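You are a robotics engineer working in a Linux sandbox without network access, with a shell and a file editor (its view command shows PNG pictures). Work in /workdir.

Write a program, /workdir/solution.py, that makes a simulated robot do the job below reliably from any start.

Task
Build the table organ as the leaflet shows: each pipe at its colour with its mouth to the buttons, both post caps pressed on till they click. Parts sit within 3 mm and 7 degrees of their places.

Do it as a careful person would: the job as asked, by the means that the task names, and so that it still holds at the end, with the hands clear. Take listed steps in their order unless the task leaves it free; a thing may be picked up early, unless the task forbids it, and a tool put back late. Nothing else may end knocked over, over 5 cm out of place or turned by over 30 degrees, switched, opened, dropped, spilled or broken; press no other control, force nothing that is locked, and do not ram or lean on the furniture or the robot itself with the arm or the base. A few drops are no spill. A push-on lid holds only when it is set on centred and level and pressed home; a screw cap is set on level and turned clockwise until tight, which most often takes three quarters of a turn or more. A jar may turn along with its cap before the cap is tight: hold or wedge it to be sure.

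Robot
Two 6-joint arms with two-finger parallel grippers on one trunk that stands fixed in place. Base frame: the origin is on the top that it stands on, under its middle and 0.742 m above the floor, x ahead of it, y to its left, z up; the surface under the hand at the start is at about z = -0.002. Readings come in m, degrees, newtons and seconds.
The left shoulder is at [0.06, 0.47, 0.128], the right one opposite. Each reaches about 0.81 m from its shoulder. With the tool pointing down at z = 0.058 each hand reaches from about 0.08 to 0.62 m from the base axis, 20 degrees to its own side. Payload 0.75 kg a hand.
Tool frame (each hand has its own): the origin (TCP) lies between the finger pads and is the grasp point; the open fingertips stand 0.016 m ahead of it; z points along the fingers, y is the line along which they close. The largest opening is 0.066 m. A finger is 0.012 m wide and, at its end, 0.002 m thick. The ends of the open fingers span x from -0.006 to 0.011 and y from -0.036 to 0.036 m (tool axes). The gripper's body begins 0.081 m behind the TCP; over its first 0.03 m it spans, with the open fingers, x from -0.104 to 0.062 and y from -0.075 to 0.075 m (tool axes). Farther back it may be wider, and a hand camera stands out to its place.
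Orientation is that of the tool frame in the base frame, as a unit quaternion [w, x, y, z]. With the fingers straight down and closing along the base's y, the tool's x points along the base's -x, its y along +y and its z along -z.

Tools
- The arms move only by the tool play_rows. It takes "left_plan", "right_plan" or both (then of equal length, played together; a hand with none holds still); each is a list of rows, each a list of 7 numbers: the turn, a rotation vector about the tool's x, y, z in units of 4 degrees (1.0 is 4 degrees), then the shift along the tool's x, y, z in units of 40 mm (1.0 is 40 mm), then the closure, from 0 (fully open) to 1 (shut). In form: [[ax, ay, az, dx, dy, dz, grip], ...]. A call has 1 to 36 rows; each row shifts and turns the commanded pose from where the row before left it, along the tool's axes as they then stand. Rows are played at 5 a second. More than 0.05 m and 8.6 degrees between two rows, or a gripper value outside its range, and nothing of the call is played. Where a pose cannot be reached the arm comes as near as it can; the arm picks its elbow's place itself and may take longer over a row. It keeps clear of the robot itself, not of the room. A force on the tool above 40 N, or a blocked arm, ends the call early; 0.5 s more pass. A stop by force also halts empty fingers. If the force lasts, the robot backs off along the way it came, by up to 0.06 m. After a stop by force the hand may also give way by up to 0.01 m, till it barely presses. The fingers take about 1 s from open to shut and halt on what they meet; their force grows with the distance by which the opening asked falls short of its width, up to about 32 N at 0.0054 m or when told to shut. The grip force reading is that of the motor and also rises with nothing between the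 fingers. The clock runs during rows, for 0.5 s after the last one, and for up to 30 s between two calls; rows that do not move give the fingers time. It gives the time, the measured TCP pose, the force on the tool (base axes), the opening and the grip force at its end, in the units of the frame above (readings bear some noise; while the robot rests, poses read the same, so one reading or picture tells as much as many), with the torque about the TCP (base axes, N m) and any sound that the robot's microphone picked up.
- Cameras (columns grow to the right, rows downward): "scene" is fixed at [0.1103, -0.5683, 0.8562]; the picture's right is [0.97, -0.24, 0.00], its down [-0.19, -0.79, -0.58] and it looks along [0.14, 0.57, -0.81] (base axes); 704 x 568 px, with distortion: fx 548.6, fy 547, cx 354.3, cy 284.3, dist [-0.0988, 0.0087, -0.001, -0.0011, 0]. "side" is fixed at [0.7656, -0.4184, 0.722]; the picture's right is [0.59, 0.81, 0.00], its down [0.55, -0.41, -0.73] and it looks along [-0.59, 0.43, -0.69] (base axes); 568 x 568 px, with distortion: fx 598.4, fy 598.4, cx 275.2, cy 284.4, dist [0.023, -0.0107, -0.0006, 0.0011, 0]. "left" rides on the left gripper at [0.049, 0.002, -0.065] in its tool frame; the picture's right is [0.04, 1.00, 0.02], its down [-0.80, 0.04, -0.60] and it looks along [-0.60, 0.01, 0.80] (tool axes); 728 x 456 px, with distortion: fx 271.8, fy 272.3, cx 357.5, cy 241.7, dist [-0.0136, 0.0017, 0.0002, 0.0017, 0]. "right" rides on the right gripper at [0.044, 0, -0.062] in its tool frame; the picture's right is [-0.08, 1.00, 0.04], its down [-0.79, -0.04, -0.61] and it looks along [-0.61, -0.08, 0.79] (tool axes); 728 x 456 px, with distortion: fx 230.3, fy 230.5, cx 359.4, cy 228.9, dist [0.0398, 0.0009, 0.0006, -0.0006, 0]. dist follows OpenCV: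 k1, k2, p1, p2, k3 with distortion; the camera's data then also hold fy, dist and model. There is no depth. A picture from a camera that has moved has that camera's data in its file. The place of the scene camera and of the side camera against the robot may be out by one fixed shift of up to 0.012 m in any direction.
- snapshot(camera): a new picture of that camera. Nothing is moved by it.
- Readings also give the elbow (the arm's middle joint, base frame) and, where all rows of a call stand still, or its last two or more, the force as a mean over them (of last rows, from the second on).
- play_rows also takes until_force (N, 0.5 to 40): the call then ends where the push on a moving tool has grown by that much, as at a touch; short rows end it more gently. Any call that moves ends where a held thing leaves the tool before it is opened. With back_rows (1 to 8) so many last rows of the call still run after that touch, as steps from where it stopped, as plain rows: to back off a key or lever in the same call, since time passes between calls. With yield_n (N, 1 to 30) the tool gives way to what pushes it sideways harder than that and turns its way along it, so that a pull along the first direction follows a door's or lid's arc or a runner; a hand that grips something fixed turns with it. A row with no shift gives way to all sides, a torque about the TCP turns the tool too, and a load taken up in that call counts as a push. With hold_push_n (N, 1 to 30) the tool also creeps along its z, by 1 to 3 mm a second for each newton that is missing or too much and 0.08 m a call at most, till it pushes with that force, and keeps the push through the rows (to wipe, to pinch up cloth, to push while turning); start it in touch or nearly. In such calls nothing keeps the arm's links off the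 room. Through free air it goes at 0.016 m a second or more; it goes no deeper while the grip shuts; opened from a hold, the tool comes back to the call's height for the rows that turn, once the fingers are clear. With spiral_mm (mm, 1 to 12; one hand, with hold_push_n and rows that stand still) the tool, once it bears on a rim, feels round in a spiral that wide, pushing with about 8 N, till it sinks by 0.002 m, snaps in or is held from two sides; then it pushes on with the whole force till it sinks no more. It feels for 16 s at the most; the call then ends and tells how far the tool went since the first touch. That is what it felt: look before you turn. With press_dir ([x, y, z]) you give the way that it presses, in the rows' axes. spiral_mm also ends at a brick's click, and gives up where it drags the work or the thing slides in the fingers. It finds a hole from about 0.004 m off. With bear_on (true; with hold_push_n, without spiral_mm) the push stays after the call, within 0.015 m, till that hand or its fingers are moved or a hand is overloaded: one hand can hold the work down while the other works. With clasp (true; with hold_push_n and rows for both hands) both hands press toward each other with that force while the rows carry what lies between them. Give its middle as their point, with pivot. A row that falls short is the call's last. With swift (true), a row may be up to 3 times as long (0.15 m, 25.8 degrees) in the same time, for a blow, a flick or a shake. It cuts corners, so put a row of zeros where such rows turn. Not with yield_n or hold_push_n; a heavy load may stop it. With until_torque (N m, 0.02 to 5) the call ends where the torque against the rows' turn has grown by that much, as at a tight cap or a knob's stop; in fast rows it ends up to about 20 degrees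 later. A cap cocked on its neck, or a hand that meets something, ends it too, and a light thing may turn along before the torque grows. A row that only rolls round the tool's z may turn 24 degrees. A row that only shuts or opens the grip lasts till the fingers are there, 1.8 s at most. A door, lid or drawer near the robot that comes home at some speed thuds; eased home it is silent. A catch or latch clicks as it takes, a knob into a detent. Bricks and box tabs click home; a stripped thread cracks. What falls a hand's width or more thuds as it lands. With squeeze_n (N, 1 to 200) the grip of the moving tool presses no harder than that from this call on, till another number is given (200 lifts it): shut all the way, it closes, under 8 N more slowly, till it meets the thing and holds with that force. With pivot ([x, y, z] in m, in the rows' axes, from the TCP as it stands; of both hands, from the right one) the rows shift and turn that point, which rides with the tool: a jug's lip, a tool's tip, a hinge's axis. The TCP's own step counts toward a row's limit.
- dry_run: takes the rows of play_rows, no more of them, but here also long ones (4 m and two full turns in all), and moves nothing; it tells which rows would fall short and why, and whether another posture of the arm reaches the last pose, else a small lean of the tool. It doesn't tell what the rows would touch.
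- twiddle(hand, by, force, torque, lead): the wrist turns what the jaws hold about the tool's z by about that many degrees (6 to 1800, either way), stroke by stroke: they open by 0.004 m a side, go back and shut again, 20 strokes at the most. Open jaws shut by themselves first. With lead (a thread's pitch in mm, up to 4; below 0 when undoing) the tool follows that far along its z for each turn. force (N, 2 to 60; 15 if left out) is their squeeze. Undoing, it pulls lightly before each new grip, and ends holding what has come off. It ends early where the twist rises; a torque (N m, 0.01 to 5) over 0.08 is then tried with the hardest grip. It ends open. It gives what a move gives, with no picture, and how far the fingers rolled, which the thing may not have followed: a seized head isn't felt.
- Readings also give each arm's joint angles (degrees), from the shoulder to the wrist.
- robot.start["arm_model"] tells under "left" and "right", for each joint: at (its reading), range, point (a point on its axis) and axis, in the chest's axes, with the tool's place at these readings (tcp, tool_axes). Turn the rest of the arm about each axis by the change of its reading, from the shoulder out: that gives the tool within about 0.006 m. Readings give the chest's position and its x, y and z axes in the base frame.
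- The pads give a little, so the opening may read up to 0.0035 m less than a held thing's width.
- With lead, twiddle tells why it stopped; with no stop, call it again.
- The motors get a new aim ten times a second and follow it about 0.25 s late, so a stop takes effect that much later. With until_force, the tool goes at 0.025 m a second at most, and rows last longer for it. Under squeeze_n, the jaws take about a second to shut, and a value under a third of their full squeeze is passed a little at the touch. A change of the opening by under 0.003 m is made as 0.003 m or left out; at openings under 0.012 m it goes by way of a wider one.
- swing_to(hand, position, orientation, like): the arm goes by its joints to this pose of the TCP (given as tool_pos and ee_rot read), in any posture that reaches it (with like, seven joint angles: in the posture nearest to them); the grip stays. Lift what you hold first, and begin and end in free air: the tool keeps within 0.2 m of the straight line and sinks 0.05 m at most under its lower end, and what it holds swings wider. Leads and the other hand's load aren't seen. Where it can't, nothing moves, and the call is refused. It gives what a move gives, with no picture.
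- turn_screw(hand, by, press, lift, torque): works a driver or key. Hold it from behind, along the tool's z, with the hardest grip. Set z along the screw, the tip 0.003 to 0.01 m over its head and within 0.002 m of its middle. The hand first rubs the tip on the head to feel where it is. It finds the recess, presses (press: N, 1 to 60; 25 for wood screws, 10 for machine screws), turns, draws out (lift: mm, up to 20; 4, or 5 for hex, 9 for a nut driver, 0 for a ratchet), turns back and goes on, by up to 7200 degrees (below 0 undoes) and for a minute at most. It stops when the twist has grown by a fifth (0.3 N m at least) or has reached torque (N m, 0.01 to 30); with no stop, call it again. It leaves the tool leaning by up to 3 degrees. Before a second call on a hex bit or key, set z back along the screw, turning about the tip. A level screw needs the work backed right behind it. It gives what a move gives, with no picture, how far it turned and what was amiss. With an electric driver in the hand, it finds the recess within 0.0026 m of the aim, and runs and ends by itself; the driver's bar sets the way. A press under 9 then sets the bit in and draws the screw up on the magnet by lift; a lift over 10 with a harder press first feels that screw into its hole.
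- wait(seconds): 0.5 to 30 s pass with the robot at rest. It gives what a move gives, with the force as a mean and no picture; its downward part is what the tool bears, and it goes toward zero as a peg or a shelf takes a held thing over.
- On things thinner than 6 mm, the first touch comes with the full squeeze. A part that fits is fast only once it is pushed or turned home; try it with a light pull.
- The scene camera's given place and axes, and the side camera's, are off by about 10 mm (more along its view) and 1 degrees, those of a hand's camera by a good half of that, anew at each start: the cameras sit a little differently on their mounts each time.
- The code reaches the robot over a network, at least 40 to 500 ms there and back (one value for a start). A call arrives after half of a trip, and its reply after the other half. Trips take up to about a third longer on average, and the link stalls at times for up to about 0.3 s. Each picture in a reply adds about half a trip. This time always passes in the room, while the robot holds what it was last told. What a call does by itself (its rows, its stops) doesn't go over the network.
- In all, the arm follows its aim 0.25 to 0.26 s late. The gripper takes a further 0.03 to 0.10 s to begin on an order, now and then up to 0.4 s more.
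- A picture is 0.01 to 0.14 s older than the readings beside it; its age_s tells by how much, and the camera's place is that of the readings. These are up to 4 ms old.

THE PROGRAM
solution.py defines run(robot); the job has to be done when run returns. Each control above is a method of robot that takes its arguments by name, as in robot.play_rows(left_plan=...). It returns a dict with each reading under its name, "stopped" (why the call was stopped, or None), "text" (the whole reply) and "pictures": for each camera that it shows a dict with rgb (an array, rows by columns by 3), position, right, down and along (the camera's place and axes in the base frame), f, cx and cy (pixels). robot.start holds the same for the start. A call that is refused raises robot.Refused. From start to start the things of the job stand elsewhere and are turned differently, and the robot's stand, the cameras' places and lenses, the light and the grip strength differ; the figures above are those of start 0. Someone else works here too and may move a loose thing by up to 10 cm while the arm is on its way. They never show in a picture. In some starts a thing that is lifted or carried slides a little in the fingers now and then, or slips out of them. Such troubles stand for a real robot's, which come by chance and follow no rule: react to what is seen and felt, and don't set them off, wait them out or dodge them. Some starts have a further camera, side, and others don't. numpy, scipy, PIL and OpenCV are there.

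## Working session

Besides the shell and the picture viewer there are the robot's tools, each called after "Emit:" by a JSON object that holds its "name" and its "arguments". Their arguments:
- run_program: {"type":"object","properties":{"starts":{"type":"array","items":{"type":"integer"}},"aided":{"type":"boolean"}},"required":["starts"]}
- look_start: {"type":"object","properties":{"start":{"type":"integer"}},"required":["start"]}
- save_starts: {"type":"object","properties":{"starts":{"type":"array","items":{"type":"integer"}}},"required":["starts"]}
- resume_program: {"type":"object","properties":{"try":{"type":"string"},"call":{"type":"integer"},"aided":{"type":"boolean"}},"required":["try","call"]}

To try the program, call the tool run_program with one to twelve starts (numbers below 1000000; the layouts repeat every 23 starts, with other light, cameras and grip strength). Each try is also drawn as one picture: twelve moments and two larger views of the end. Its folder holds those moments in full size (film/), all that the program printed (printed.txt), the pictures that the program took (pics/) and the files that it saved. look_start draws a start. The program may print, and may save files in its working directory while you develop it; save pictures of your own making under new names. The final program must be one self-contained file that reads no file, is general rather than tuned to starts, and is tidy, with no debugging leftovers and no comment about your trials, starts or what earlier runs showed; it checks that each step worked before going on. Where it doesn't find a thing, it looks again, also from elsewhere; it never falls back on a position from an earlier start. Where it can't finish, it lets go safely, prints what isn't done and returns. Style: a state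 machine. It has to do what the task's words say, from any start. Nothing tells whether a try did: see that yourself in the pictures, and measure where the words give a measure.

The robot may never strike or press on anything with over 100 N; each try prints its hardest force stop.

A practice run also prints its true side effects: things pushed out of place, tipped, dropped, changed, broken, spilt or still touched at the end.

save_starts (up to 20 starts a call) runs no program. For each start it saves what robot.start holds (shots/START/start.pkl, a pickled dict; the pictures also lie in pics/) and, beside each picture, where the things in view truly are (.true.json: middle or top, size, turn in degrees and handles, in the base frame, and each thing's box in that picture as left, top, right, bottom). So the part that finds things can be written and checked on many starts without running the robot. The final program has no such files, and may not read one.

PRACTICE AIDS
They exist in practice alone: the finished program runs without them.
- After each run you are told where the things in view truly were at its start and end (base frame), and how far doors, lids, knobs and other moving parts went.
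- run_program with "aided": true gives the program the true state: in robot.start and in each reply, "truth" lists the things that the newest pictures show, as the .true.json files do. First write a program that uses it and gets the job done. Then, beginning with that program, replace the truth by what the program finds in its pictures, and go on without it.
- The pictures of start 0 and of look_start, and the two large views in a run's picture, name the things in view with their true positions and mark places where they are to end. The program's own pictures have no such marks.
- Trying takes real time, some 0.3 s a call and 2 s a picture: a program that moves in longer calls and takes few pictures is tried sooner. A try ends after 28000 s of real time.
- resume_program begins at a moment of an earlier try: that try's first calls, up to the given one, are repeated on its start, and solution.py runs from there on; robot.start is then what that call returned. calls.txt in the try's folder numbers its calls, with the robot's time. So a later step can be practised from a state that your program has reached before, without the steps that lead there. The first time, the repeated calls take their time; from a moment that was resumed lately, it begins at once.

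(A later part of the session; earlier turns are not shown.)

```bash
cd /workdir && cat src/10_geometry.py src/20_arm.py
```

```text
"""Builds the table organ in the leaflet's order: rack, post caps, pipes, buttons.

The arms first calibrate themselves on the holes of the wind chest. Each part is then
found by the hand cameras, picked up, handed over where that is needed, measured in the
fingers, set in its seat and checked. Lengths are in mm, angles in radians.
"""
import heapq
import itertools
from contextlib import suppress
from functools import cached_property, lru_cache

import cv2
import numpy as np
from numpy.linalg import inv as inverse
from scipy.optimize import least_squares, linear_sum_assignment
from scipy.spatial import ConvexHull

DEG = np.pi / 180
X, Y, Z = np.eye(3)


class Setback(Exception):
    """A step did not work out."""


class NoWay(Setback):
    """No motion was found for a step, so nothing has moved."""


# ---------------------------------------------------------------- poses and solids

def norm(v):
    return np.sqrt(np.square(v).sum(-1))


def unit(v):
    return v / np.maximum(norm(v), 1e-9)[..., None]


def heading(azimuth, elevation=0.0):
    flat = np.cos(elevation)
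    return np.array([flat * np.cos(azimuth), flat * np.sin(azimuth), np.sin(elevation)])


def pose(place=(0, 0, 0), axes=np.eye(3)):
    result = np.eye(4)
    result[:3, :3], result[:3, 3] = axes, place
    return result


def turn(vector):
    return pose(axes=cv2.Rodrigues(np.array(vector, float))[0])


def turn_of(frame):
    return cv2.Rodrigues(frame[:3, :3].copy())[0].ravel()


def carry(frame, points):
    return np.asarray(points, float) @ frame[:3, :3].T + frame[:3, 3]


def about(point, vector):
    return pose(point) @ turn(vector) @ pose(-point)


def twist(vector):
    return pose(vector[:3]) @ turn(vector[3:])


def twist_of(frame):
    return np.r_[frame[:3, 3], turn_of(frame)]


def leeway(shift, degrees):
    """The six spreads of a twist."""
    return np.r_[shift * np.ones(3), degrees * np.full(3, DEG)]


def aligned(frame, target):
    """A frame at the target's place, turned by the least that gives it the target's z axis."""
    axis = np.cross(frame[:3, 2], target[:3, 2])
    swing = turn(unit(axis) * np.arctan2(norm(axis), frame[:3, 2] @ target[:3, 2]))
    return pose(target[:3, 3], (swing @ frame)[:3, :3])


def levelled(frame, upright):
    """A round thing's frame, spun about its z axis to lie square to the floor or to an upright frame."""
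    axis = frame[:3, 2]
    if axis[2] > 0.9:
        return aligned(upright, frame)
    return pose(frame[:3, 3], spin_z(np.arctan2(axis[1], axis[0])) @ spin_y(np.arccos(max(axis[2], -1))))


def between(first, last, share):
    """The pose that lies a share of the straight way from first to last."""
    step = inverse(first) @ last
    return first @ pose(share * step[:3, 3]) @ turn(share * turn_of(step))


def taper(z0, x0, y0, z1, x1, y1):
    """A solid, as its eight corners, between two rectangles that are level in z."""
    return np.array([(x, y, z) for z, xs, ys in ((z0, x0, y0), (z1, x1, y1))
                     for y in ys for x in xs], float)


def box(xs, ys, zs):
    return taper(zs[0], xs, ys, zs[1], xs, ys)


def column(half, zs):
    return box((-half, half), (-half, half), zs)


def skin(solid, spacing):
    """Points spread over the faces of a solid."""
    corners = solid.reshape(2, 2, 2, 3)
    steps = [np.linspace(0, 1, int(norm(np.diff(corners, axis=n)).max() / spacing) + 2) for n in range(3)]
    grid = np.einsum("ai,bj,ck,abcx->ijkx", *[np.array([1 - s, s]) for s in steps], corners)
    outside = np.ones(grid.shape[:3], bool)
    outside[1:-1, 1:-1, 1:-1] = False
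    return grid[outside]


class Obstacles:
    """Convex solids, asked for their distance from points and for what they hide."""

    FACES = np.array([(0, 2, 3, 1), (4, 5, 7, 6), (0, 1, 5, 4), (2, 6, 7, 3), (0, 4, 6, 2), (1, 3, 7, 5)])

    def __init__(self, solids):
        solids = np.array(solids)
        quads = solids[:, self.FACES].transpose(2, 1, 0, 3)
        normals = unit(np.cross(quads[2] - quads[0], quads[3] - quads[1]))
        middles = quads.mean(0)
        normals *= np.sign(((middles - solids.mean(1)) * normals).sum(-1))[..., None]
        self.normals = normals.reshape(-1, 3).astype(np.float32)
        self.levels = (normals * middles).sum(-1).reshape(-1, 1).astype(np.float32)

    def heights(self, points):
        over = self.normals @ points.T.astype(np.float32) - self.levels
        return over.reshape(6, len(self.levels) // 6, len(points))

    def gaps(self, points):
        return self.heights(points).max(0).min(0)

    def hide(self, eye, points, swell=0.0):
        return pierced(self.heights(eye[None]) - swell, self.heights(points) - swell).any(0)


def pierced(start, end):
    """Whether lines pass through a convex solid, by the heights of their ends over its faces."""
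    fall = start - end
    fall[fall == 0] = 1e-6
    crossing = start / fall
    enter = np.where(fall > 0, crossing, 0).max(0)
    leave = np.where(fall < 0, crossing, 1).min(0)
    return np.maximum(enter, 0) < np.minimum(leave, 1)
# ---------------------------------------------------------------- the arms

UPPER_ARM = np.array([59.55, 0.0, 300.0])
FOREARM, HAND = 300.0, 199.8
WIDEST = 66.0
PAD, TIP = np.array([2.0, 0.0, 12.0]), np.array([2.0, 0.0, 16.0])
GRIP_PLAY = leeway((3, 2, 3), (2, 5, 2))
JOINT_LOW = np.array([-165, -90, 22, -166, 14, -168]) * DEG
JOINT_HIGH = np.array([165, 66, 160, 166, 121, 168]) * DEG
USUAL_SAG = np.array([0, 0.115, 0.115, 0.45, 0.4, 0]) * DEG
USUAL_FRICTION = np.array([0.32, 0.24, 0.22, 0.1, 0.1, 0.25]) * DEG
LOAD_FRICTION = np.array([0, 0.055, 0.055, 0, 0, 0]) * DEG
HAND_SOLIDS = np.array([box((-37, 31), (-76, 76), (-112, -78)), box((-113, -62), (-27, 27), (-138, -88)),
                        box((-62, -36), (-14, 14), (-132, -108)), column(38, (-228, -112))])
UPPER_ARM_SOLID = taper(0, (-45, 45), (-45, 45), 330, (-35, 95), (-45, 45))
FOREARM_SOLID = column(38, (-20, 300))
HAND_SKIN = np.vstack([skin(solid, 24) for solid in HAND_SOLIDS])
FOREARM_SKIN = skin(FOREARM_SOLID, 45)


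def spin_z(angle):
    c, s = np.cos(angle), np.sin(angle)
    return np.array([[c, -s, 0], [s, c, 0], [0, 0, 1]])


def spin_y(angle):
    c, s = np.cos(angle), np.sin(angle)
    return np.array([[c, 0, s], [0, 1, 0], [-s, 0, c]])


def finger_solids(opening, levels=(16, -40, -50, -80)):
    """Both fingers in the tool frame, cut into slices at these levels of z."""
    table = np.array([(-80, -22, 24, 6, 29), (-50, -28, 33, 5, 29), (-40, -23, 26, 4.5, 26.5), (16, -4.5, 8.5, 0, 2)])

    def section(z, side):
        x0, x1, inner, outer = (np.interp(z, table[:, 0], table[:, n]) for n in range(1, 5))
        return z, (x0, x1), (side * (opening / 2 + inner), side * (opening / 2 + outer))

    return np.array([taper(*section(a, side), *section(b, side))
                     for side in (-1, 1) for a, b in zip(levels, levels[1:])])


@lru_cache(None)
def finger_skin(opening):
    slices = finger_solids(opening, (16, 6, -6, -22, -40, -50, -80))
    points = np.vstack([skin(solid, 9 - 0.2 * solid[:, 2].mean()) for solid in slices])
    return np.unique(points.round(3), axis=0)


class Arm:
    """One arm: its kinematics with the calibrated joint offsets, and its soft, sticking drive."""

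    def __init__(self, link, side):
        self.link, self.side = link, side
        self.sign = 1 if side == "left" else -1
        self.shoulder = np.array([60.0, self.sign * 470.0, 128.0])
        self.senses = np.array([-self.sign, 1, 1, -self.sign, 1, -self.sign])
        self.offsets, self.mount_error = np.zeros(6), np.zeros(6)
        self.sag, self.friction = USUAL_SAG.copy(), USUAL_FRICTION.copy()
        self.lags, self.residual, self.drag = [], np.zeros(6), np.zeros(6)
        self.command, self.in_step = self.read_tool, False
        self.grip, self.load, self.palette = 0.0, None, {"dark": [(35, 32, 28)]}
        picture = link.picture(side)
        self.mount = inverse(self.read_tool) @ camera_pose(picture)
        edges = np.array([(15, 15), np.array(picture["rgb"].shape[1::-1]) - 15])
        self.field = (edges - (picture["cx"], picture["cy"])) / picture["f"]
        x, y, z = self.mount[:3, 3]
        self.camera_solid = box((24, x + 17), (y - 11, y + 11), (-92, z + 4))
        self.camera_skin = skin(self.camera_solid, 16)

    @property
    def read_joints(self):
        return np.delete(self.link.state[self.side + "_joint angles"], 2) * self.senses * DEG

    @property
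    def read_tool(self):
        w, *vector = self.link.state[self.side + "_ee_rot"]
        vector = np.array(vector)
        told = turn(2 * np.arctan2(norm(vector), w) * unit(vector))
        axes = between(told, self.forward(self.read_joints), 0.4)[:3, :3]
        return pose(1000 * np.array(self.link.state[self.side + "_tool_pos"]), axes)

    @property
    def opening(self):
        return 1000 * self.link.state[self.side + "_opening"]

    @property
    def tool(self):
        return self.correction(self.read_joints) @ self.read_tool

    @property
    def joints(self):
        coarse = self.read_joints + self.offsets
        fine = self.solve(self.tool)
        return fine if fine is not None and np.abs(fine - coarse).max() < DEG else coarse

    @property
    def cargo(self):
        """Points on the load, in the tool frame."""
        return carry(self.load.place, self.load.shape.skin) if self.load else None

    @property
    def mount_fix(self):
        return twist(self.mount_error)

    def correction(self, read_joints):
        return self.forward(read_joints + self.offsets) @ inverse(self.forward(read_joints))

    def frames(self, q):
        """The frames of upper arm, forearm and tool."""
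        upper = spin_z(q[0]) @ spin_y(q[1])
        elbow = self.shoulder + upper @ UPPER_ARM
        fore = upper @ spin_y(q[2]) @ spin_z(q[3])
        hand = fore @ spin_y(q[4]) @ spin_z(q[5])
        tip = elbow + FOREARM * fore[:, 2] + HAND * hand[:, 2]
        return pose(self.shoulder, upper), pose(elbow, fore), pose(tip, hand)

    def forward(self, q):
        return self.frames(q)[2]

    def solve(self, tool):
        """Joint angles for a tool pose, elbow up and wrist not flipped; None if too far."""
        wrist = tool[:3, 3] - HAND * tool[:3, 2] - self.shoulder
        upper, crook = norm(UPPER_ARM), np.arctan2(UPPER_ARM[0], UPPER_ARM[2])
        cosine = (wrist @ wrist - upper ** 2 - FOREARM ** 2) / (2 * upper * FOREARM)
        if abs(cosine) > 1:
            return None
        waist, bend = np.arctan2(wrist[1], wrist[0]), np.arccos(cosine)
        lean = np.arctan2(norm(wrist[:2]), wrist[2]) - np.arctan2(FOREARM * np.sin(bend), upper + FOREARM * cosine)
        m = (spin_z(waist) @ spin_y(lean + bend)).T @ tool[:3, :3]
        return np.array([waist, lean - crook, bend + crook, np.arctan2(m[1, 2], m[0, 2]),
                         np.arctan2(norm(m[:2, 2]), m[2, 2]), np.arctan2(m[2, 1], -m[2, 0])])

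    def reach(self, tool, reserve=0.0):
        q = self.solve(tool)
        inside = q is not None and np.all(q > JOINT_LOW + reserve) and np.all(q < JOINT_HIGH - reserve)
        return q if inside else None

    def posture(self, tool):
        q = self.reach(tool, -4 * DEG)
        if q is None:
            raise NoWay(f"the {self.side} arm cannot reach there")
        return q

    def hand_solids(self, opening):
        return np.concatenate([finger_solids(opening), HAND_SOLIDS, [self.camera_solid]])

    def solids(self, q=None, opening=None):
        upper, fore, tool = self.frames(self.joints if q is None else q)
        return [*carry(tool, self.hand_solids(opening or self.opening)),
                carry(fore, FOREARM_SOLID), carry(upper, UPPER_ARM_SOLID)]

    def hand_gap(self, tool, opening, obstacles):
        """The room around the hand; its body is to keep farther off than its fingertips."""
        points = np.vstack([finger_skin(round(opening)), HAND_SKIN, self.camera_skin])
        return (obstacles.gaps(carry(tool, points)) - np.clip(-0.13 * points[:, 2], 0, 10)).min()

    def gap(self, q, opening, obstacles, cargo=None):
        """The room around hand, forearm and cargo."""
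        _, fore, tool = self.frames(q)
        room = min(self.hand_gap(tool, opening, obstacles), obstacles.gaps(carry(fore, FOREARM_SKIN)).min() - 10)
        if q[4] > 85 * DEG:
            front = HAND_SKIN[HAND_SKIN[:, 2] > -140]
            if norm(carry(inverse(fore) @ tool, front)[:, :2]).min() < 25:
                return -5.0
        return room if cargo is None else min(room, obstacles.gaps(carry(tool, cargo)).min())

    def share_seen(self, q, points, obstacles):
        """The share of these points that the hand's camera would see in a posture."""
        tool = self.forward(q)
        camera = tool @ self.mount @ self.mount_fix
        local = carry(inverse(camera), points)
        flat = local[:, :2] / np.maximum(local[:, 2:], 1)
        fingers = Obstacles(carry(tool, finger_solids(WIDEST)))
        hidden = obstacles.hide(camera[:3, 3], points, -0.5) | fingers.hide(camera[:3, 3], points, 2)
        return np.mean(np.all((flat > self.field[0]) & (flat < self.field[1]), 1) & ~hidden)

    def weight_torques(self, q, push=0.0):
        """The joints' torques from the arm's weight and from a downward force at the fingertips."""
        upper, fore, tool = self.frames(q)
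        elbow, wrist = fore[:3, 3], tool[:3, 3] - HAND * tool[:3, 2]
        places = np.array([self.shoulder + 0.68 * (elbow - self.shoulder), (elbow + wrist) / 2,
                           carry(tool, (-9, 0, -110)), carry(tool, PAD)])
        weights = np.array([7.8, 10.9, 10.9, push])
        pitch_axis = fore[:3, 1]
        joints = ((self.shoulder, Z, 0), (self.shoulder, upper[:3, 1], 0), (elbow, upper[:3, 1], 1),
                  (wrist, fore[:3, 2], 2), (wrist, pitch_axis, 2), (wrist, tool[:3, 2], 2))
        levers = [(weights[n:] @ (places[n:] - point), axis) for point, axis, n in joints]
        return np.array([lever[0] * axis[1] - lever[1] * axis[0] for lever, axis in levers]) / 1000

    def lag(self, torques):
        """How far the joints rest from their command under these torques, dragged as they are."""
        return self.sag * torques - (self.friction + LOAD_FRICTION * np.abs(torques)) * self.drag

    def aim(self, q, push=0.0):
        """The command under which the joints rest at q and bear down as if with a further weight."""
        return self.forward(q - self.offsets - self.lag(self.weight_torques(q, -push)) - self.residual)

    def learn(self, fresh):
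        """Takes the present lag behind the command into the model of sag and friction."""
        q, asked = self.joints, self.solve(self.command)
        if asked is None or np.abs(q - self.offsets - asked).max() > 5 * DEG:
            self.lose_step()
            raise Setback(f"the {self.side} arm did not follow")
        lag, torques = q - self.offsets - asked, self.weight_torques(q)
        if fresh:
            self.lags.append((torques, -self.drag, lag + LOAD_FRICTION * np.abs(torques) * self.drag))
            for n, (loads, drags, lags) in enumerate(np.array(self.lags).T):
                terms = np.vstack([np.c_[loads, drags], np.diag([2.0, 1.5])])
                sums = np.r_[lags, 2.0 * USUAL_SAG[n], 1.5 * USUAL_FRICTION[n]]
                self.sag[n], self.friction[n] = np.linalg.lstsq(terms, sums, rcond=None)[0]
        self.residual = np.clip(lag - self.lag(torques), -DEG, DEG)

    def anchor(self):
        """Gives the command outright, since rows only add to a command that is not told back."""
        command = self.command if self.in_step else self.aim(self.joints)
        vector = turn_of(command)
        half = norm(vector) / 2
        self.link.call("swing_to", hand=self.side, position=(command[:3, 3] / 1000).tolist(),
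                       orientation=np.r_[np.cos(half), np.sin(half) * unit(vector)].tolist(),
                       like=list(self.link.state[self.side + "_joint angles"]))
        self.command, self.in_step = command, True

    def lose_step(self):
        self.in_step, self.drag, self.residual = False, np.zeros(6), np.zeros(6)

    def play(self, commands):
        if not self.in_step:
            self.anchor()
        rows = []
        for command in commands:
            first, whole = self.command, inverse(self.command) @ command
            count = int(max(norm(whole[:3, 3]) / 49, norm(turn_of(whole)) / (8.5 * DEG))) + 1
            for n in range(count):
                following = between(first, command, (n + 1) / count)
                step, self.command = inverse(self.command) @ following, following
                rows.append(np.r_[turn_of(step) / (4 * DEG), step[:3, 3] / 40, self.grip].round(6).tolist())
            self.command = command
        for n in range(0, len(rows), 36):
            stopped = self.link.call("play_rows", **{self.side + "_plan": rows[n:n + 36]})
            if stopped:
                self.lose_step()
                raise Setback(f"the {self.side} arm was stopped: {stopped}")

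    def follow(self, path):
        """Plays a path of joint angles, a row each, with sag and friction made up for."""
        if not self.in_step:
            self.anchor()
        commands = []
        for before, q in zip(path, path[1:]):
            self.drag = np.clip(self.drag + (q - before) / (0.05 * DEG), -1, 1)
            commands.append(self.aim(q))
        self.play(commands)

    def travel(self, corners):
        """Goes through free air along straight lines in joint space."""
        path = np.vstack([np.linspace(a, b, int(np.abs(b - a).max() / (3 * DEG)) + 2)
                          for a, b in zip(corners, corners[1:])])
        tools = [self.forward(q) for q in path]
        steps = [inverse(a) @ b for a, b in zip(tools, tools[1:])]
        efforts = [max(norm(step[:3, 3]) / 42, norm(turn_of(step)) / (7.8 * DEG), np.abs(change).max() / (10 * DEG))
                   for step, change in zip(steps, np.diff(path, axis=0))]
        clock = np.r_[0, np.cumsum(efforts)]
        times = clock[-1] * eased(clock[-1])
        self.residual = np.zeros(6)
        self.follow(np.array([np.interp(times, clock, joint) for joint in path.T]).T)
        self.anchor()
        self.learn(fresh=True)

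    def line(self, goal, pace=10.0, free=True):
        """Goes straight to a tool pose at a pace in mm a row; free tells that it ends out of touch."""
        start = self.tool
        step = inverse(start) @ goal
        rows = max(norm(step[:3, 3]) / pace, norm(turn_of(step)) / (4 * DEG))
        path = [self.solve(between(start, goal, share)) for share in eased(rows)]
        if any(q is None for q in path) or np.abs(np.diff(path, axis=0)).max() > 40 * DEG:
            raise NoWay(f"the {self.side} arm cannot go straight there")
        self.follow(path)
        if free:
            self.learn(fresh=norm(step[:3, 3]) > 15)

    def feel(self):
        """Lets the held part sink, feeling round for the way in where it bears on a rim; tells whether it clicked."""
        clicks = self.link.clicks
        self.link.call("play_rows", **{self.side + "_plan": [[0] * 6 + [self.grip]] * 3},
                       hold_push_n=2, spiral_mm=4, press_dir=(-self.tool[2, :3]).tolist())
        self.lose_step()
        self.anchor()
        return self.link.clicks > clicks

    def press(self, most):
        """Presses straight down, ever harder up to a force, till a click is heard; tells whether it was."""
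        q, clicks, push = self.joints, self.link.clicks, 15.0
        while self.link.clicks == clicks and self.link.state[self.side + "_force"][2] < most and push < 4 * most:
            push += 7
            self.play([self.aim(q, push - short) for short in (4, 0, 0)])
        self.play([self.aim(q, push * share) for share in (0.8, 0.6, 0.4, 0.2, 0.05, 0.05)])
        return self.link.clicks > clicks

    def set_fingers(self, opening):
        grip = float(np.clip(1 - opening / WIDEST, 0, 1))
        if grip != self.grip:
            if not self.in_step:
                self.anchor()
            self.grip = grip
            self.play([self.command] * 2)


def eased(rows):
    """Shares of a way, one for each row, that takes so many rows at full pace and ends gently."""
    paces = [0.7, 0.3] if rows < 0.7 else [0.5] + [1.0] * int(rows - 0.35) + [0.55, 0.22, 0.08]
    return np.r_[0, np.cumsum(paces)] / np.sum(paces)


def camera_pose(picture):
    u, _, v = np.linalg.svd(np.array([picture["right"], picture["down"], picture["along"]], float).T)
    return pose(1000 * np.array(picture["position"]), u @ v)


class Link:
    """The connection to the robot; it keeps the newest readings."""

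    def __init__(self, robot):
        self.robot, self.state, self.clicks = robot, robot.start, 0

    def call(self, control, **arguments):
        """Runs a control and returns why it was stopped or refused, else None."""
        try:
            self.state = getattr(self.robot, control)(**arguments)
        except self.robot.Refused as refusal:
            return str(refusal)
        self.clicks += any(sound in str(self.state.get("heard")) for sound in ("click", "snap"))
        return self.state["stopped"]

    def picture(self, camera):
        return self.robot.snapshot(camera=camera)["pictures"][camera]
```

```bash
cd /workdir && cat src/30_kit.py src/40_paths.py
```

```text
# ---------------------------------------------------------------- the kit
# Sizes are nominal and are multiplied by the scale that is measured on the chest. The chest
# frame lies on its top in the middle of the pipe row, with the buttons toward -x.

SLOTS = (3.5 - np.arange(8)) * 29.0
BUTTON_ROW, STRIP_ROW, POST_Y = -70.0, -38.0, 137.0
POST_SHOULDER, PIN_TOP, RACK_THICKNESS, MAT_LEVEL, TABLE_LEVEL = 55.0, 74.7, 9.0, -44.0, -52.0
RACK_TOP = POST_SHOULDER + RACK_THICKNESS
POCKETS = [(34, side * y) for side in (-1, 1) for y in (210, 265, 320, 375)]
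FOOT, MOUTH, BAND, TOE_DEPTH, STEM_DEPTH = 24.5, 44.2, 12.0, 12.0, 15.2
SLACKS = (20, 12, 6)
STRIP = skin(box((STRIP_ROW - 11, STRIP_ROW + 11), (-122, 122), (0, 1)), 25)
MAT, CHEST = box((-216, 103), (-419, 419), (-90, MAT_LEVEL)), box((-94, 77), (-152.4, 152.4), (-90, 0))
CHEST_HOLES = np.array([(x, y, 0) for x in (0, BUTTON_ROW) for y in SLOTS])
PIPES = {"red": (189.0, (190, 45, 45)), "orange": (170.0, (225, 120, 50)), "yellow": (156.0, (230, 195, 60)),
         "green": (147.5, (75, 150, 75)), "teal": (134.0, (55, 160, 160)), "blue": (123.0, (60, 95, 185)),
         "purple": (112.0, (125, 75, 165)), "white": (106.5, (230, 230, 225))}


def lathe(profile, sides=32):
    """The rings of corners of a turned piece, from its (radius, height) pairs."""
    angles = np.arange(sides) * 2 * np.pi / sides
    return np.array([[(r * np.cos(a), r * np.sin(a), z) for a in angles] for r, z in profile])


def block(half_x, half_y, bottom, top):
    rings = lathe([(0, bottom), (2 ** 0.5, bottom), (2 ** 0.5, top), (0, top)], 4)
    return rings @ spin_z(np.pi / 4) * (half_x, half_y, 1)


def edge(a, b, facing, other_facing):
    """Samples (point, direction, normals of the two faces) of a straight edge."""
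    count = int(max(norm(b - a) ** 0.7, 1))
    return [(a + (b - a) * (n + 1) / (count + 1), unit(b - a), facing, other_facing) for n in range(count)]


def edges_of(rings):
    ahead, samples = np.roll(rings, -1, 1), []
    facings = unit(np.cross(ahead[1:] - rings[:-1], rings[1:] - ahead[:-1]))
    for m, n in np.ndindex(facings.shape[:2]):
        for end, other in ((rings[m + 1, n], facings[m, n - 1]), (ahead[m, n], facings[max(m - 1, 0), n])):
            if facings[m, n] @ other < 0.9999:
                samples += edge(rings[m, n], end, facings[m, n], other)
    return samples


def mark(corners, facing):
    """Samples of a line drawn on a face."""
    corners = np.array(corners, float)
    return [sample for a, b in zip(corners, corners[1:]) for sample in edge(a, b, facing, facing)]


def square_mark(middle, half_u, half_v, facing):
    signs = ((-1, -1), (1, -1), (1, 1), (-1, 1), (-1, -1))
    return mark([np.array(middle) + a * half_u + b * half_v for a, b in signs], facing)


def round_mark(middle, radius, facing=Z):
    ring = lathe([(radius * 1.02, 0)], 16)[0] + middle
    return mark([*ring, ring[0]], facing)


class Shape:
    """How a thing looks (pieces, of which the first is convex, and marks) and which room it takes."""

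    def __init__(self, scale, pieces, marks, solids, width):
        samples = np.array(marks + [sample for piece in pieces for sample in edges_of(piece)])
        self.points, self.ways, self.facings = scale * samples[:, 0], samples[:, 1], samples[:, 2:]
        bend = self.facings.prod(1).sum(1)
        self.sharp = (bend < 0.3) | (bend > 0.99999)
        self.faces = np.unique(ConvexHull(np.vstack(pieces[0])).equations.round(5), axis=0) * (1, 1, 1, scale)
        self.corners = scale * np.vstack([np.vstack(piece) for piece in pieces])
        self.solids = scale * np.array(solids)
        self.skin = np.vstack([skin(solid, 12) for solid in self.solids])
        self.width = scale * width
        self.length = self.solids[..., 2].max()
        self.middle = Z * self.length / 2

    def edges(self, frame, eye):
        """Points on the edges that show from the eye, and the edges' directions there."""
        eye = carry(inverse(frame), eye)
        fronts = (np.einsum("nfx,nx->nf", self.facings, unit(eye - self.points)) > 0.12 * self.sharp[:, None]).sum(1)
        shown = np.flatnonzero((fronts == 1) | (fronts == 2) & self.sharp)
        start, end = (self.faces[:, :3] @ points.T + self.faces[:, 3:] + 0.3
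                      for points in (eye[None], self.points[shown]))
        shown = shown[~pierced(start, end)]
        return carry(frame, self.points[shown]), self.ways[shown] @ frame[:3, :3].T


def chest_shape(scale):
    body, marks = block(85.5, 152.3, MAT_LEVEL, 0) - 8.4 * X, []
    for y in SLOTS:
        marks += round_mark((0, y, 0), 4.5) + round_mark((BUTTON_ROW, y, 0), 3.25)
    for y in (*(SLOTS - 12.85), *(SLOTS + 12.85), -120, 120):
        marks += mark([(STRIP_ROW - 7, y, 0), (STRIP_ROW + 7, y, 0)], Z)
    post = lathe([(8.7, 0), (8.7, 4), (5.9, 11), (7.15, 48), (8.1, POST_SHOULDER), (3.8, POST_SHOULDER),
                  (3.8, PIN_TOP - 1), (2.8, PIN_TOP), (0, PIN_TOP)])
    return Shape(scale, [body, post + POST_Y * Y, post - POST_Y * Y], marks, [CHEST], 171)


def rack_shape(scale):
    plate, marks = block(22, 150, 0, RACK_THICKNESS), []
    for y in SLOTS:
        marks += square_mark((0, y, RACK_THICKNESS), 10.4 * X, 10.4 * Y, Z)
    for y in (-POST_Y, POST_Y):
        marks += round_mark((0, y, RACK_THICKNESS), 4.25)
    return Shape(scale, [plate], marks, [box((-22, 22), (-150, 150), (0, RACK_THICKNESS))], 44)


def pipe_shape(scale, length):
    marks = square_mark(length * Z, 6.8 * X, 6.8 * Y, Z)
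    marks += square_mark((-10, 0, MOUTH), 6.7 * Y, 2.3 * Z, -X)
    marks += square_mark((-10, 0, MOUTH - 6.2), 8 * Y, 2.85 * Z, -X)
    for facing in (X, Y, -X, -Y):
        middle, along = 10 * facing + (length - BAND) * Z, 10 * np.cross(Z, facing)
        marks += mark([middle - along, middle + along], facing)
    foot = lathe([(0, 0), (2.5, 0), (3.85, 1.5), (3.85, 12.2), (6.3, FOOT)])
    solids = [column(10, (FOOT, length)), column(4.5, (0, FOOT))]
    return Shape(scale, [block(10, 10, FOOT, length), foot], marks, solids, 20)


def cap_shape(scale):
    dome = lathe([(0, 0), (8.6, 0), (8.6, 14.5), (7.0, 19), (3.5, 22.2), (0, 23.4)])
    return Shape(scale, [dome], round_mark((0, 0, 0), 4, -Z), [column(8, (0, 22.3))], 17.2)


def button_shape(scale):
    head = lathe([(0, 24), (9, 24), (9, 36), (7.5, 37.7), (0, 38)])
    stem = lathe([(0, 0), (2, 0), (2.9, 1), (2.9, 24)])
    return Shape(scale, [head, stem], [], [column(8.5, (24, 38)), column(2.9, (0, 24))], 18)


class Part:
    """A part of the kit. Its place is given in its carrier's tool frame, or else in the base frame.

    Its badge is the middle of the piece that has its colour. The fingers open ajar to leave it in
    its seat. A fit with more support than sure shows it beyond doubt.
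    """

    def __init__(self, kind, colour, shape, badge):
        self.kind, self.colour, self.shape, self.badge = kind, colour, shape, badge * Z
        self.name, self.round = f"{colour} {kind}", kind in ("cap", "button")
        self.place = self.first_place = self.carrier = self.seat = self.hinge = None
        self.votes, self.clues, self.views, self.slack, self.tried = np.zeros(4), {}, [], SLACKS[0], []
        self.ajar, self.sure = shape.width + 9, 0.6 if kind in ("button", "rack") else 0.53

    @property
    def holder(self):
        return self.carrier.tool if self.carrier else np.eye(4)

    @property
    def pose(self):
        return self.holder @ self.place

    @pose.setter
    def pose(self, frame):
        self.place = inverse(self.holder) @ frame

    @property
    def middle(self):
        return carry(self.pose, self.shape.middle)

    @property
    def solids(self):
        return [] if self.place is None else list(carry(self.pose, self.shape.solids))

    @property
    def opening(self):
        """How far the fingers open to take it."""
        return min(self.shape.width + self.slack, WIDEST)

    @property
    def play(self):
        return GRIP_PLAY if self.carrier else leeway(2.5, 3)

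    def pass_to(self, carrier):
        frame = self.pose
        if self.carrier:
            self.carrier.load = None
        if carrier:
            carrier.load = self
        self.carrier = carrier
        self.pose = frame
        self.first_place = self.place
        self.loosen()

    def loosen(self):
        """Forgets how well the place was known, as is due after every touch."""
        self.hinge, self.views = PAD if self.carrier else self.middle, []
        self.clues = {"before": (self.place, np.diag(self.play ** -2))}

    def take_clue(self, source, frame, covariance):
        """Sets the place to the best of what each source has last told of it."""
        seen, hinge = inverse(self.holder) @ frame, pose(self.hinge)
        self.clues[source] = (aligned(self.place, seen) if self.round else seen), np.linalg.inv(covariance)
        pull = sum(firmness @ twist_of(inverse(hinge) @ place @ inverse(self.place) @ hinge)
                   for place, firmness in self.clues.values())
        self.place = hinge @ twist(self.covariance @ pull) @ inverse(hinge) @ self.place

    @property
    def covariance(self):
        return np.linalg.inv(sum(firmness for _, firmness in self.clues.values()))

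    def doubt(self, point):
        """The level way along which a point of the part is least known, as long as its spread."""
        lever = carry(self.place, point) - self.hinge
        motion = self.holder[:2, :3] @ np.c_[np.eye(3), np.cross(np.eye(3), lever).T]
        variances, ways = np.linalg.eigh(motion @ self.covariance @ motion.T)
        return np.r_[np.sqrt(variances[1]) * ways[:, 1], 0]

    def heed_votes(self):
        """Turns the frame so that the face most likely to bear the mouth is toward -x; tells if it had to."""
        face = self.votes.argmax()
        spin = turn(face * np.pi / 2 * Z)
        self.place, self.votes = self.place @ spin, np.roll(self.votes, -face)
        if self.carrier:
            self.first_place = self.first_place @ spin
        self.clues = {source: (place @ spin, firmness) for source, (place, firmness) in self.clues.items()}
        return face > 0

    def turns(self):
        """The turns about its axis under which it stays the same."""
        count = {"pipe": 1, "rack": 2}.get(self.kind, 24)
        return [turn(2 * np.pi * n / count * Z) for n in range(count)]


class Seat:
    """Where a part belongs. Its leading point engages at the entry height; it is free at the clear height."""

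    def __init__(self, scene, kind, name, place, entry, lead=0.0):
        self.scene, self.kind, self.name, self.place = scene, kind, name, pose(scene.scale * np.array(place))
        self.part, self.home, self.steps = None, kind != "cap", 0
        self.entry, self.lead = scene.scale * entry, scene.scale * lead * Z
        self.clear = self.entry + self.lead[2] + 24
        self.landmark = scene.parts[0] if kind in ("cap", "pipe") else scene.wind_chest

    @property
    def frame(self):
        return self.scene.chest @ self.place

    @property
    def done(self):
        return bool(self.part) and self.home

    @property
    def store(self):
        """About where the loose parts on this side of the chest lie."""
        return self.scene.at(-120, np.sign(self.place[1, 3]) * 300, 0)

    def suits(self, part):
        return part.kind == self.kind and (self.kind != "pipe" or part.name == self.name)

    def remoteness(self, part):
        """Ranks the loose parts: first one that blocks the seat, last one that is yet to be found."""
        if part.place is None:
            return 400
        return 0 if norm(part.middle - self.frame[:3, 3]) < 45 else norm(part.middle - self.store)

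    def height(self, part):
        """How far a part, or the higher end of the rack, is above its place."""
        ends = part.shape.corners if self.kind == "rack" else self.lead
        return np.max((carry(inverse(self.frame) @ part.pose, ends) - ends)[..., 2])

    def takes(self, part):
        """Whether a part is where it belongs or, while it is held, so far in that it may be let go."""
        error = inverse(self.frame) @ (aligned(self.frame, part.pose) if part.round else part.pose)
        angle = min(norm(turn_of(error @ symmetry)) for symmetry in part.turns())
        aside = norm((carry(error, self.lead) - self.lead)[:2])
        held, free = {"rack": (7, 2.5), "cap": (5, 4), "pipe": (5, 2.5), "button": (7, 2.5)}[self.kind]
        return -4 < self.height(part) < (held if part.carrier else free) and aside < 3 and angle < 7 * DEG


def kit_seats(scene, colours):
    """The seats in the leaflet's order."""
    seats = [Seat(scene, "rack", "rack", (0, 0, POST_SHOULDER), PIN_TOP - POST_SHOULDER)]
    seats += [Seat(scene, "cap", f"{side} cap", (0, y, RACK_TOP), PIN_TOP - RACK_TOP)
              for side, y in (("left", POST_Y), ("right", -POST_Y))]
    seats += [Seat(scene, "pipe", f"{colours[n]} pipe", (0, SLOTS[n], -TOE_DEPTH), RACK_TOP + TOE_DEPTH - FOOT, FOOT)
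              for n in (3, 2, 1, 0, 4, 5, 6, 7)]
    return seats + [Seat(scene, "button", f"button {n + 1}", (BUTTON_ROW, SLOTS[n], -STEM_DEPTH), STEM_DEPTH)
                    for n in (3, 2, 1, 0, 4, 5, 6, 7)]


def kit_parts(scale):
    cap, button = cap_shape(scale), button_shape(scale)
    parts = [Part("rack", "dark", rack_shape(scale), 0)]
    parts += [Part("pipe", colour, pipe_shape(scale, length), scale * (length - 5))
              for colour, (length, _) in PIPES.items()]
    parts += [Part("cap", "brass", cap, scale * 10) for _ in range(2)]
    return parts + [Part("button", "white", button, scale * 31) for _ in SLOTS]


@lru_cache(None)
def mat_fixtures():
    """Table, mat, leaflet and the holders of the parts."""
    solids = [box((-900, 900), (-1200, 1200), (-400, TABLE_LEVEL)), MAT,
              taper(-60, (112, 400), (-320, 320), 400, (280, 400), (-320, 320))]
    for side in (-1, 1):
        solids += [box(xs, (side * inner, side * outer), (-90, MAT_LEVEL + height)) for xs, inner, outer, height in
                   (((14, 54), 188, 400, 40), ((-92, -60), 188, 400, 14), ((-198, -134), 54, 62, 8))]
    return np.array(solids)


@lru_cache(None)
def chest_fixtures():
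    """The chest with its bellows and its posts."""
    solids = [CHEST, box((34, 82), (-110, 110), (0, 36))]
    for y in (-POST_Y, POST_Y):
        solids += [column(4.5, (0, POST_SHOULDER)) + y * Y, column(3, (0, PIN_TOP)) + y * Y]
    return np.array(solids)


@lru_cache(None)
def robot_fixtures():
    solids = [column(55, (-20, 110)), column(25, (0, 1200))]
    for side in (-1, 1):
        solids += [box((-150, 165), (side * 365, side * 575), (-20, 12)), column(75, (0, 175)) + (60, side * 470, 0)]
    return solids


class Scene:
    """All that is known of the work place. The mat's frame is where the chest's was before it slid."""

    def __init__(self, arms):
        self.arms, self.parts, self.wind_chest = arms, [], None
        self.chest, self.slide, self.scale, self.unknown_pockets = None, np.eye(4), 1.0, POCKETS

    @property
    def mat(self):
        return inverse(self.slide) @ self.chest

    def furnish(self):
        """Sets up the kit at the measured scale."""
        self.parts, self.wind_chest = kit_parts(self.scale), Part("chest", "brown", chest_shape(self.scale), 0)
        self.wind_chest.place = self.chest

    def shift(self, motion):
        """Moves the chest with all that is on it."""
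        for part in (self.wind_chest, *self.parts):
            if part.place is not None and not part.carrier and self.ground(part.middle) > self.chest[2, 3] - 1:
                part.place = motion @ part.place
        self.chest, self.slide = motion @ self.chest, motion @ self.slide

    def at(self, *place):
        return carry(self.mat, self.scale * np.array(place))

    def other(self, arm):
        return self.arms[arm is self.arms[0]]

    def fixtures(self):
        if self.chest is None:
            return [column(2000, (-100, 130)), *robot_fixtures()]
        return [*self.at(*mat_fixtures()), *carry(self.chest, self.scale * chest_fixtures()), *robot_fixtures()]

    def solids(self, without=()):
        return self.fixtures() + [solid for part in self.parts if part not in without for solid in part.solids]

    def keep_out(self):
        """Room in which things may stand that have not been seen."""
        if self.chest is None:
            return []
        zones = [box((-260, 600), (side * 570, side * 900), (-90, 130)) for side in (-1, 1)]
        zones += [box((x - 25, x + 25), (y - 15, y + 15), (-90, 148)) for x, y in self.unknown_pockets]
        return list(self.at(*zones))

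    def tick_off_pockets(self):
        """A pocket stays unknown only as long as it may hold a pipe that has not been found."""
        found = [part.middle for part in self.parts if part.kind == "pipe" and part.place is not None]
        self.unknown_pockets = [(x, y) for x, y in self.unknown_pockets if len(found) < len(PIPES)
                                and all(norm((middle - self.at(x, y, 0))[:2]) > 25 for middle in found)]

    def obstacles(self, arm):
        """What an arm has to keep clear of."""
        return Obstacles(self.solids([arm.load]) + self.keep_out() + self.other(arm).solids())

    def lift(self, part):
        """How far a part has to be raised to come free."""
        points, others = carry(part.pose, part.shape.skin), Obstacles(self.solids([part]))
        return next((rise for rise in (0, 35, 60, 80) if others.gaps(points + rise * Z).min() > 10), 95)

    def covers(self, part):
        """Whether something overhangs a part."""
        points = carry(part.pose, part.shape.skin)
        top = points[points[:, 2] > points[:, 2].max() - 8] + 10 * Z
        return Obstacles(self.solids([part])).hide(top[0] + 3000 * Z, top).any()

    def bears(self, part, frame):
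        """Whether a part can rest in this pose; a small one cannot in a fixture, save with its stem in a hole."""
        corners = carry(frame, part.shape.corners)
        at_hole = norm((carry(self.chest, self.scale * CHEST_HOLES) - frame[:3, 3])[:, :2]).min() < 8
        sunk = self.ground(corners).min() - corners[:, 2].min() > (35 if at_hole else 14)
        return not part.round or not sunk and Obstacles(self.fixtures()).gaps(carry(frame, [part.badge]))[0] > 3

    def badges(self, part, alike):
        """Where the badges of the other parts are, or only those of a like colour."""
        return [carry(other.pose, other.badge) for other in self.parts if other is not part and other.place is not None
                and (not alike or other.colour == part.colour or {other.colour, part.colour} == {"yellow", "brass"})]

    def ground(self, points):
        """The height of the table, the mat or the chest under these points."""
        level = TABLE_LEVEL
        for frame, solid in ((self.mat, MAT), (self.chest, CHEST)):
            flat, low, high = carry(inverse(frame), points)[..., :2] / self.scale, solid.min(0), solid.max(0)
            level = np.where(np.all((low[:2] < flat) & (flat < high[:2]), -1), high[2], level)
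        return self.chest[2, 3] + self.scale * level
# ---------------------------------------------------------------- paths and viewpoints

LEVERS = np.array([450, 450, 350, 150, 200, 110])


def span(a, b):
    """About how far the arm's parts go between two postures."""
    return norm((a - b) * LEVERS)


def way_out(arm, q, obstacles, margin):
    """Postures that draw the load straight out of a tight place; q alone if there are none."""
    tool, least = arm.forward(q), arm.gap(q, arm.opening, obstacles, arm.cargo) - 2
    for way in (-X, Z, X, Y, -Y):
        postures = []
        for distance in range(0, 180, 15):
            onward = arm.reach(tool @ pose(distance * arm.load.place[:3, :3] @ way), -4 * DEG)
            if onward is None or span(onward, (postures or [q])[-1]) > 120:
                break
            postures.append(onward)
            gap = arm.gap(onward, arm.opening, obstacles, arm.cargo)
            if gap >= margin:
                return postures
            if gap < least:
                break
    return [q]


def find_route(arm, start, goal, obstacles, margin, rng):
    """Corners of a joint path that keeps the margin, save where its ends themselves do not."""
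    opening, cargo = arm.opening, arm.cargo
    ends = [(q, arm.gap(q, opening, obstacles, cargo) - 1.5) for q in (start, goal)]

    def free(q):
        needed = min(margin, *(gap + 0.12 * span(q, end) for end, gap in ends))
        return arm.gap(q, opening, obstacles, cargo) >= needed

    def clear(a, b):
        count = int(span(a, b) / 14) + 2
        order = sorted(range(1, count), key=lambda n: -(n & -n))
        return all(free(a + (b - a) * n / count) for n in order)

    def shortened(corners):
        for n in range(len(corners) - 1, 1, -1):
            if clear(corners[0], corners[n]):
                return corners[:1] + shortened(corners[n:])
        return corners[:1] + shortened(corners[1:]) if corners else []

    if clear(start, goal):
        return [start, goal]
    trees = [[start]], [[goal]]
    for attempt in range(500):
        side = attempt % 2
        if attempt < 60:
            way = unit(Z + attempt / 60 * rng.normal(size=3)) * rng.uniform(40, 170)
            q = arm.solve(pose(way) @ arm.forward(ends[side][0]))
        else:
            q = start + (goal - start) * rng.uniform(-0.1, 1.1, 6)
            q += rng.normal((0, -15, 0, 0, 0, 0), 10 + attempt / 25) * DEG
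        if q is None:
            continue
        q = np.clip(q, JOINT_LOW, JOINT_HIGH)
        if not free(q):
            continue
        branches = [next((branch for branch in sorted(tree, key=lambda b: span(b[-1], q))[:3]
                          if clear(branch[-1], q)), None) for tree in trees]
        if all(branches):
            return shortened(branches[0] + [q] + branches[1][::-1])
        for tree, branch in zip(trees, branches):
            if branch:
                tree.append(branch + [q])
    return None


def viewpoints(arm, target, direction, distance, squint=19 * DEG):
    """Postures in which the hand's camera sees a target, past the fingers, from a direction."""
    toward = spin_z(np.arctan2(direction[1], direction[0])) @ spin_y(np.pi + np.arccos(direction[2]))
    for roll in np.arange(0, 360, 30) * DEG:
        axes = toward @ spin_z(roll) @ spin_y(squint)
        q = arm.reach(pose(target + distance * direction - axes @ arm.mount[:3, 3], axes), 2 * DEG)
        if q is not None:
            yield q


def hand_down(place, azimuth=0.0, pitch=0.0):
    """A tool pose whose fingers point down, and by the pitch toward the azimuth."""
    return pose(place, spin_z(azimuth) @ spin_y(np.pi - pitch))
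```

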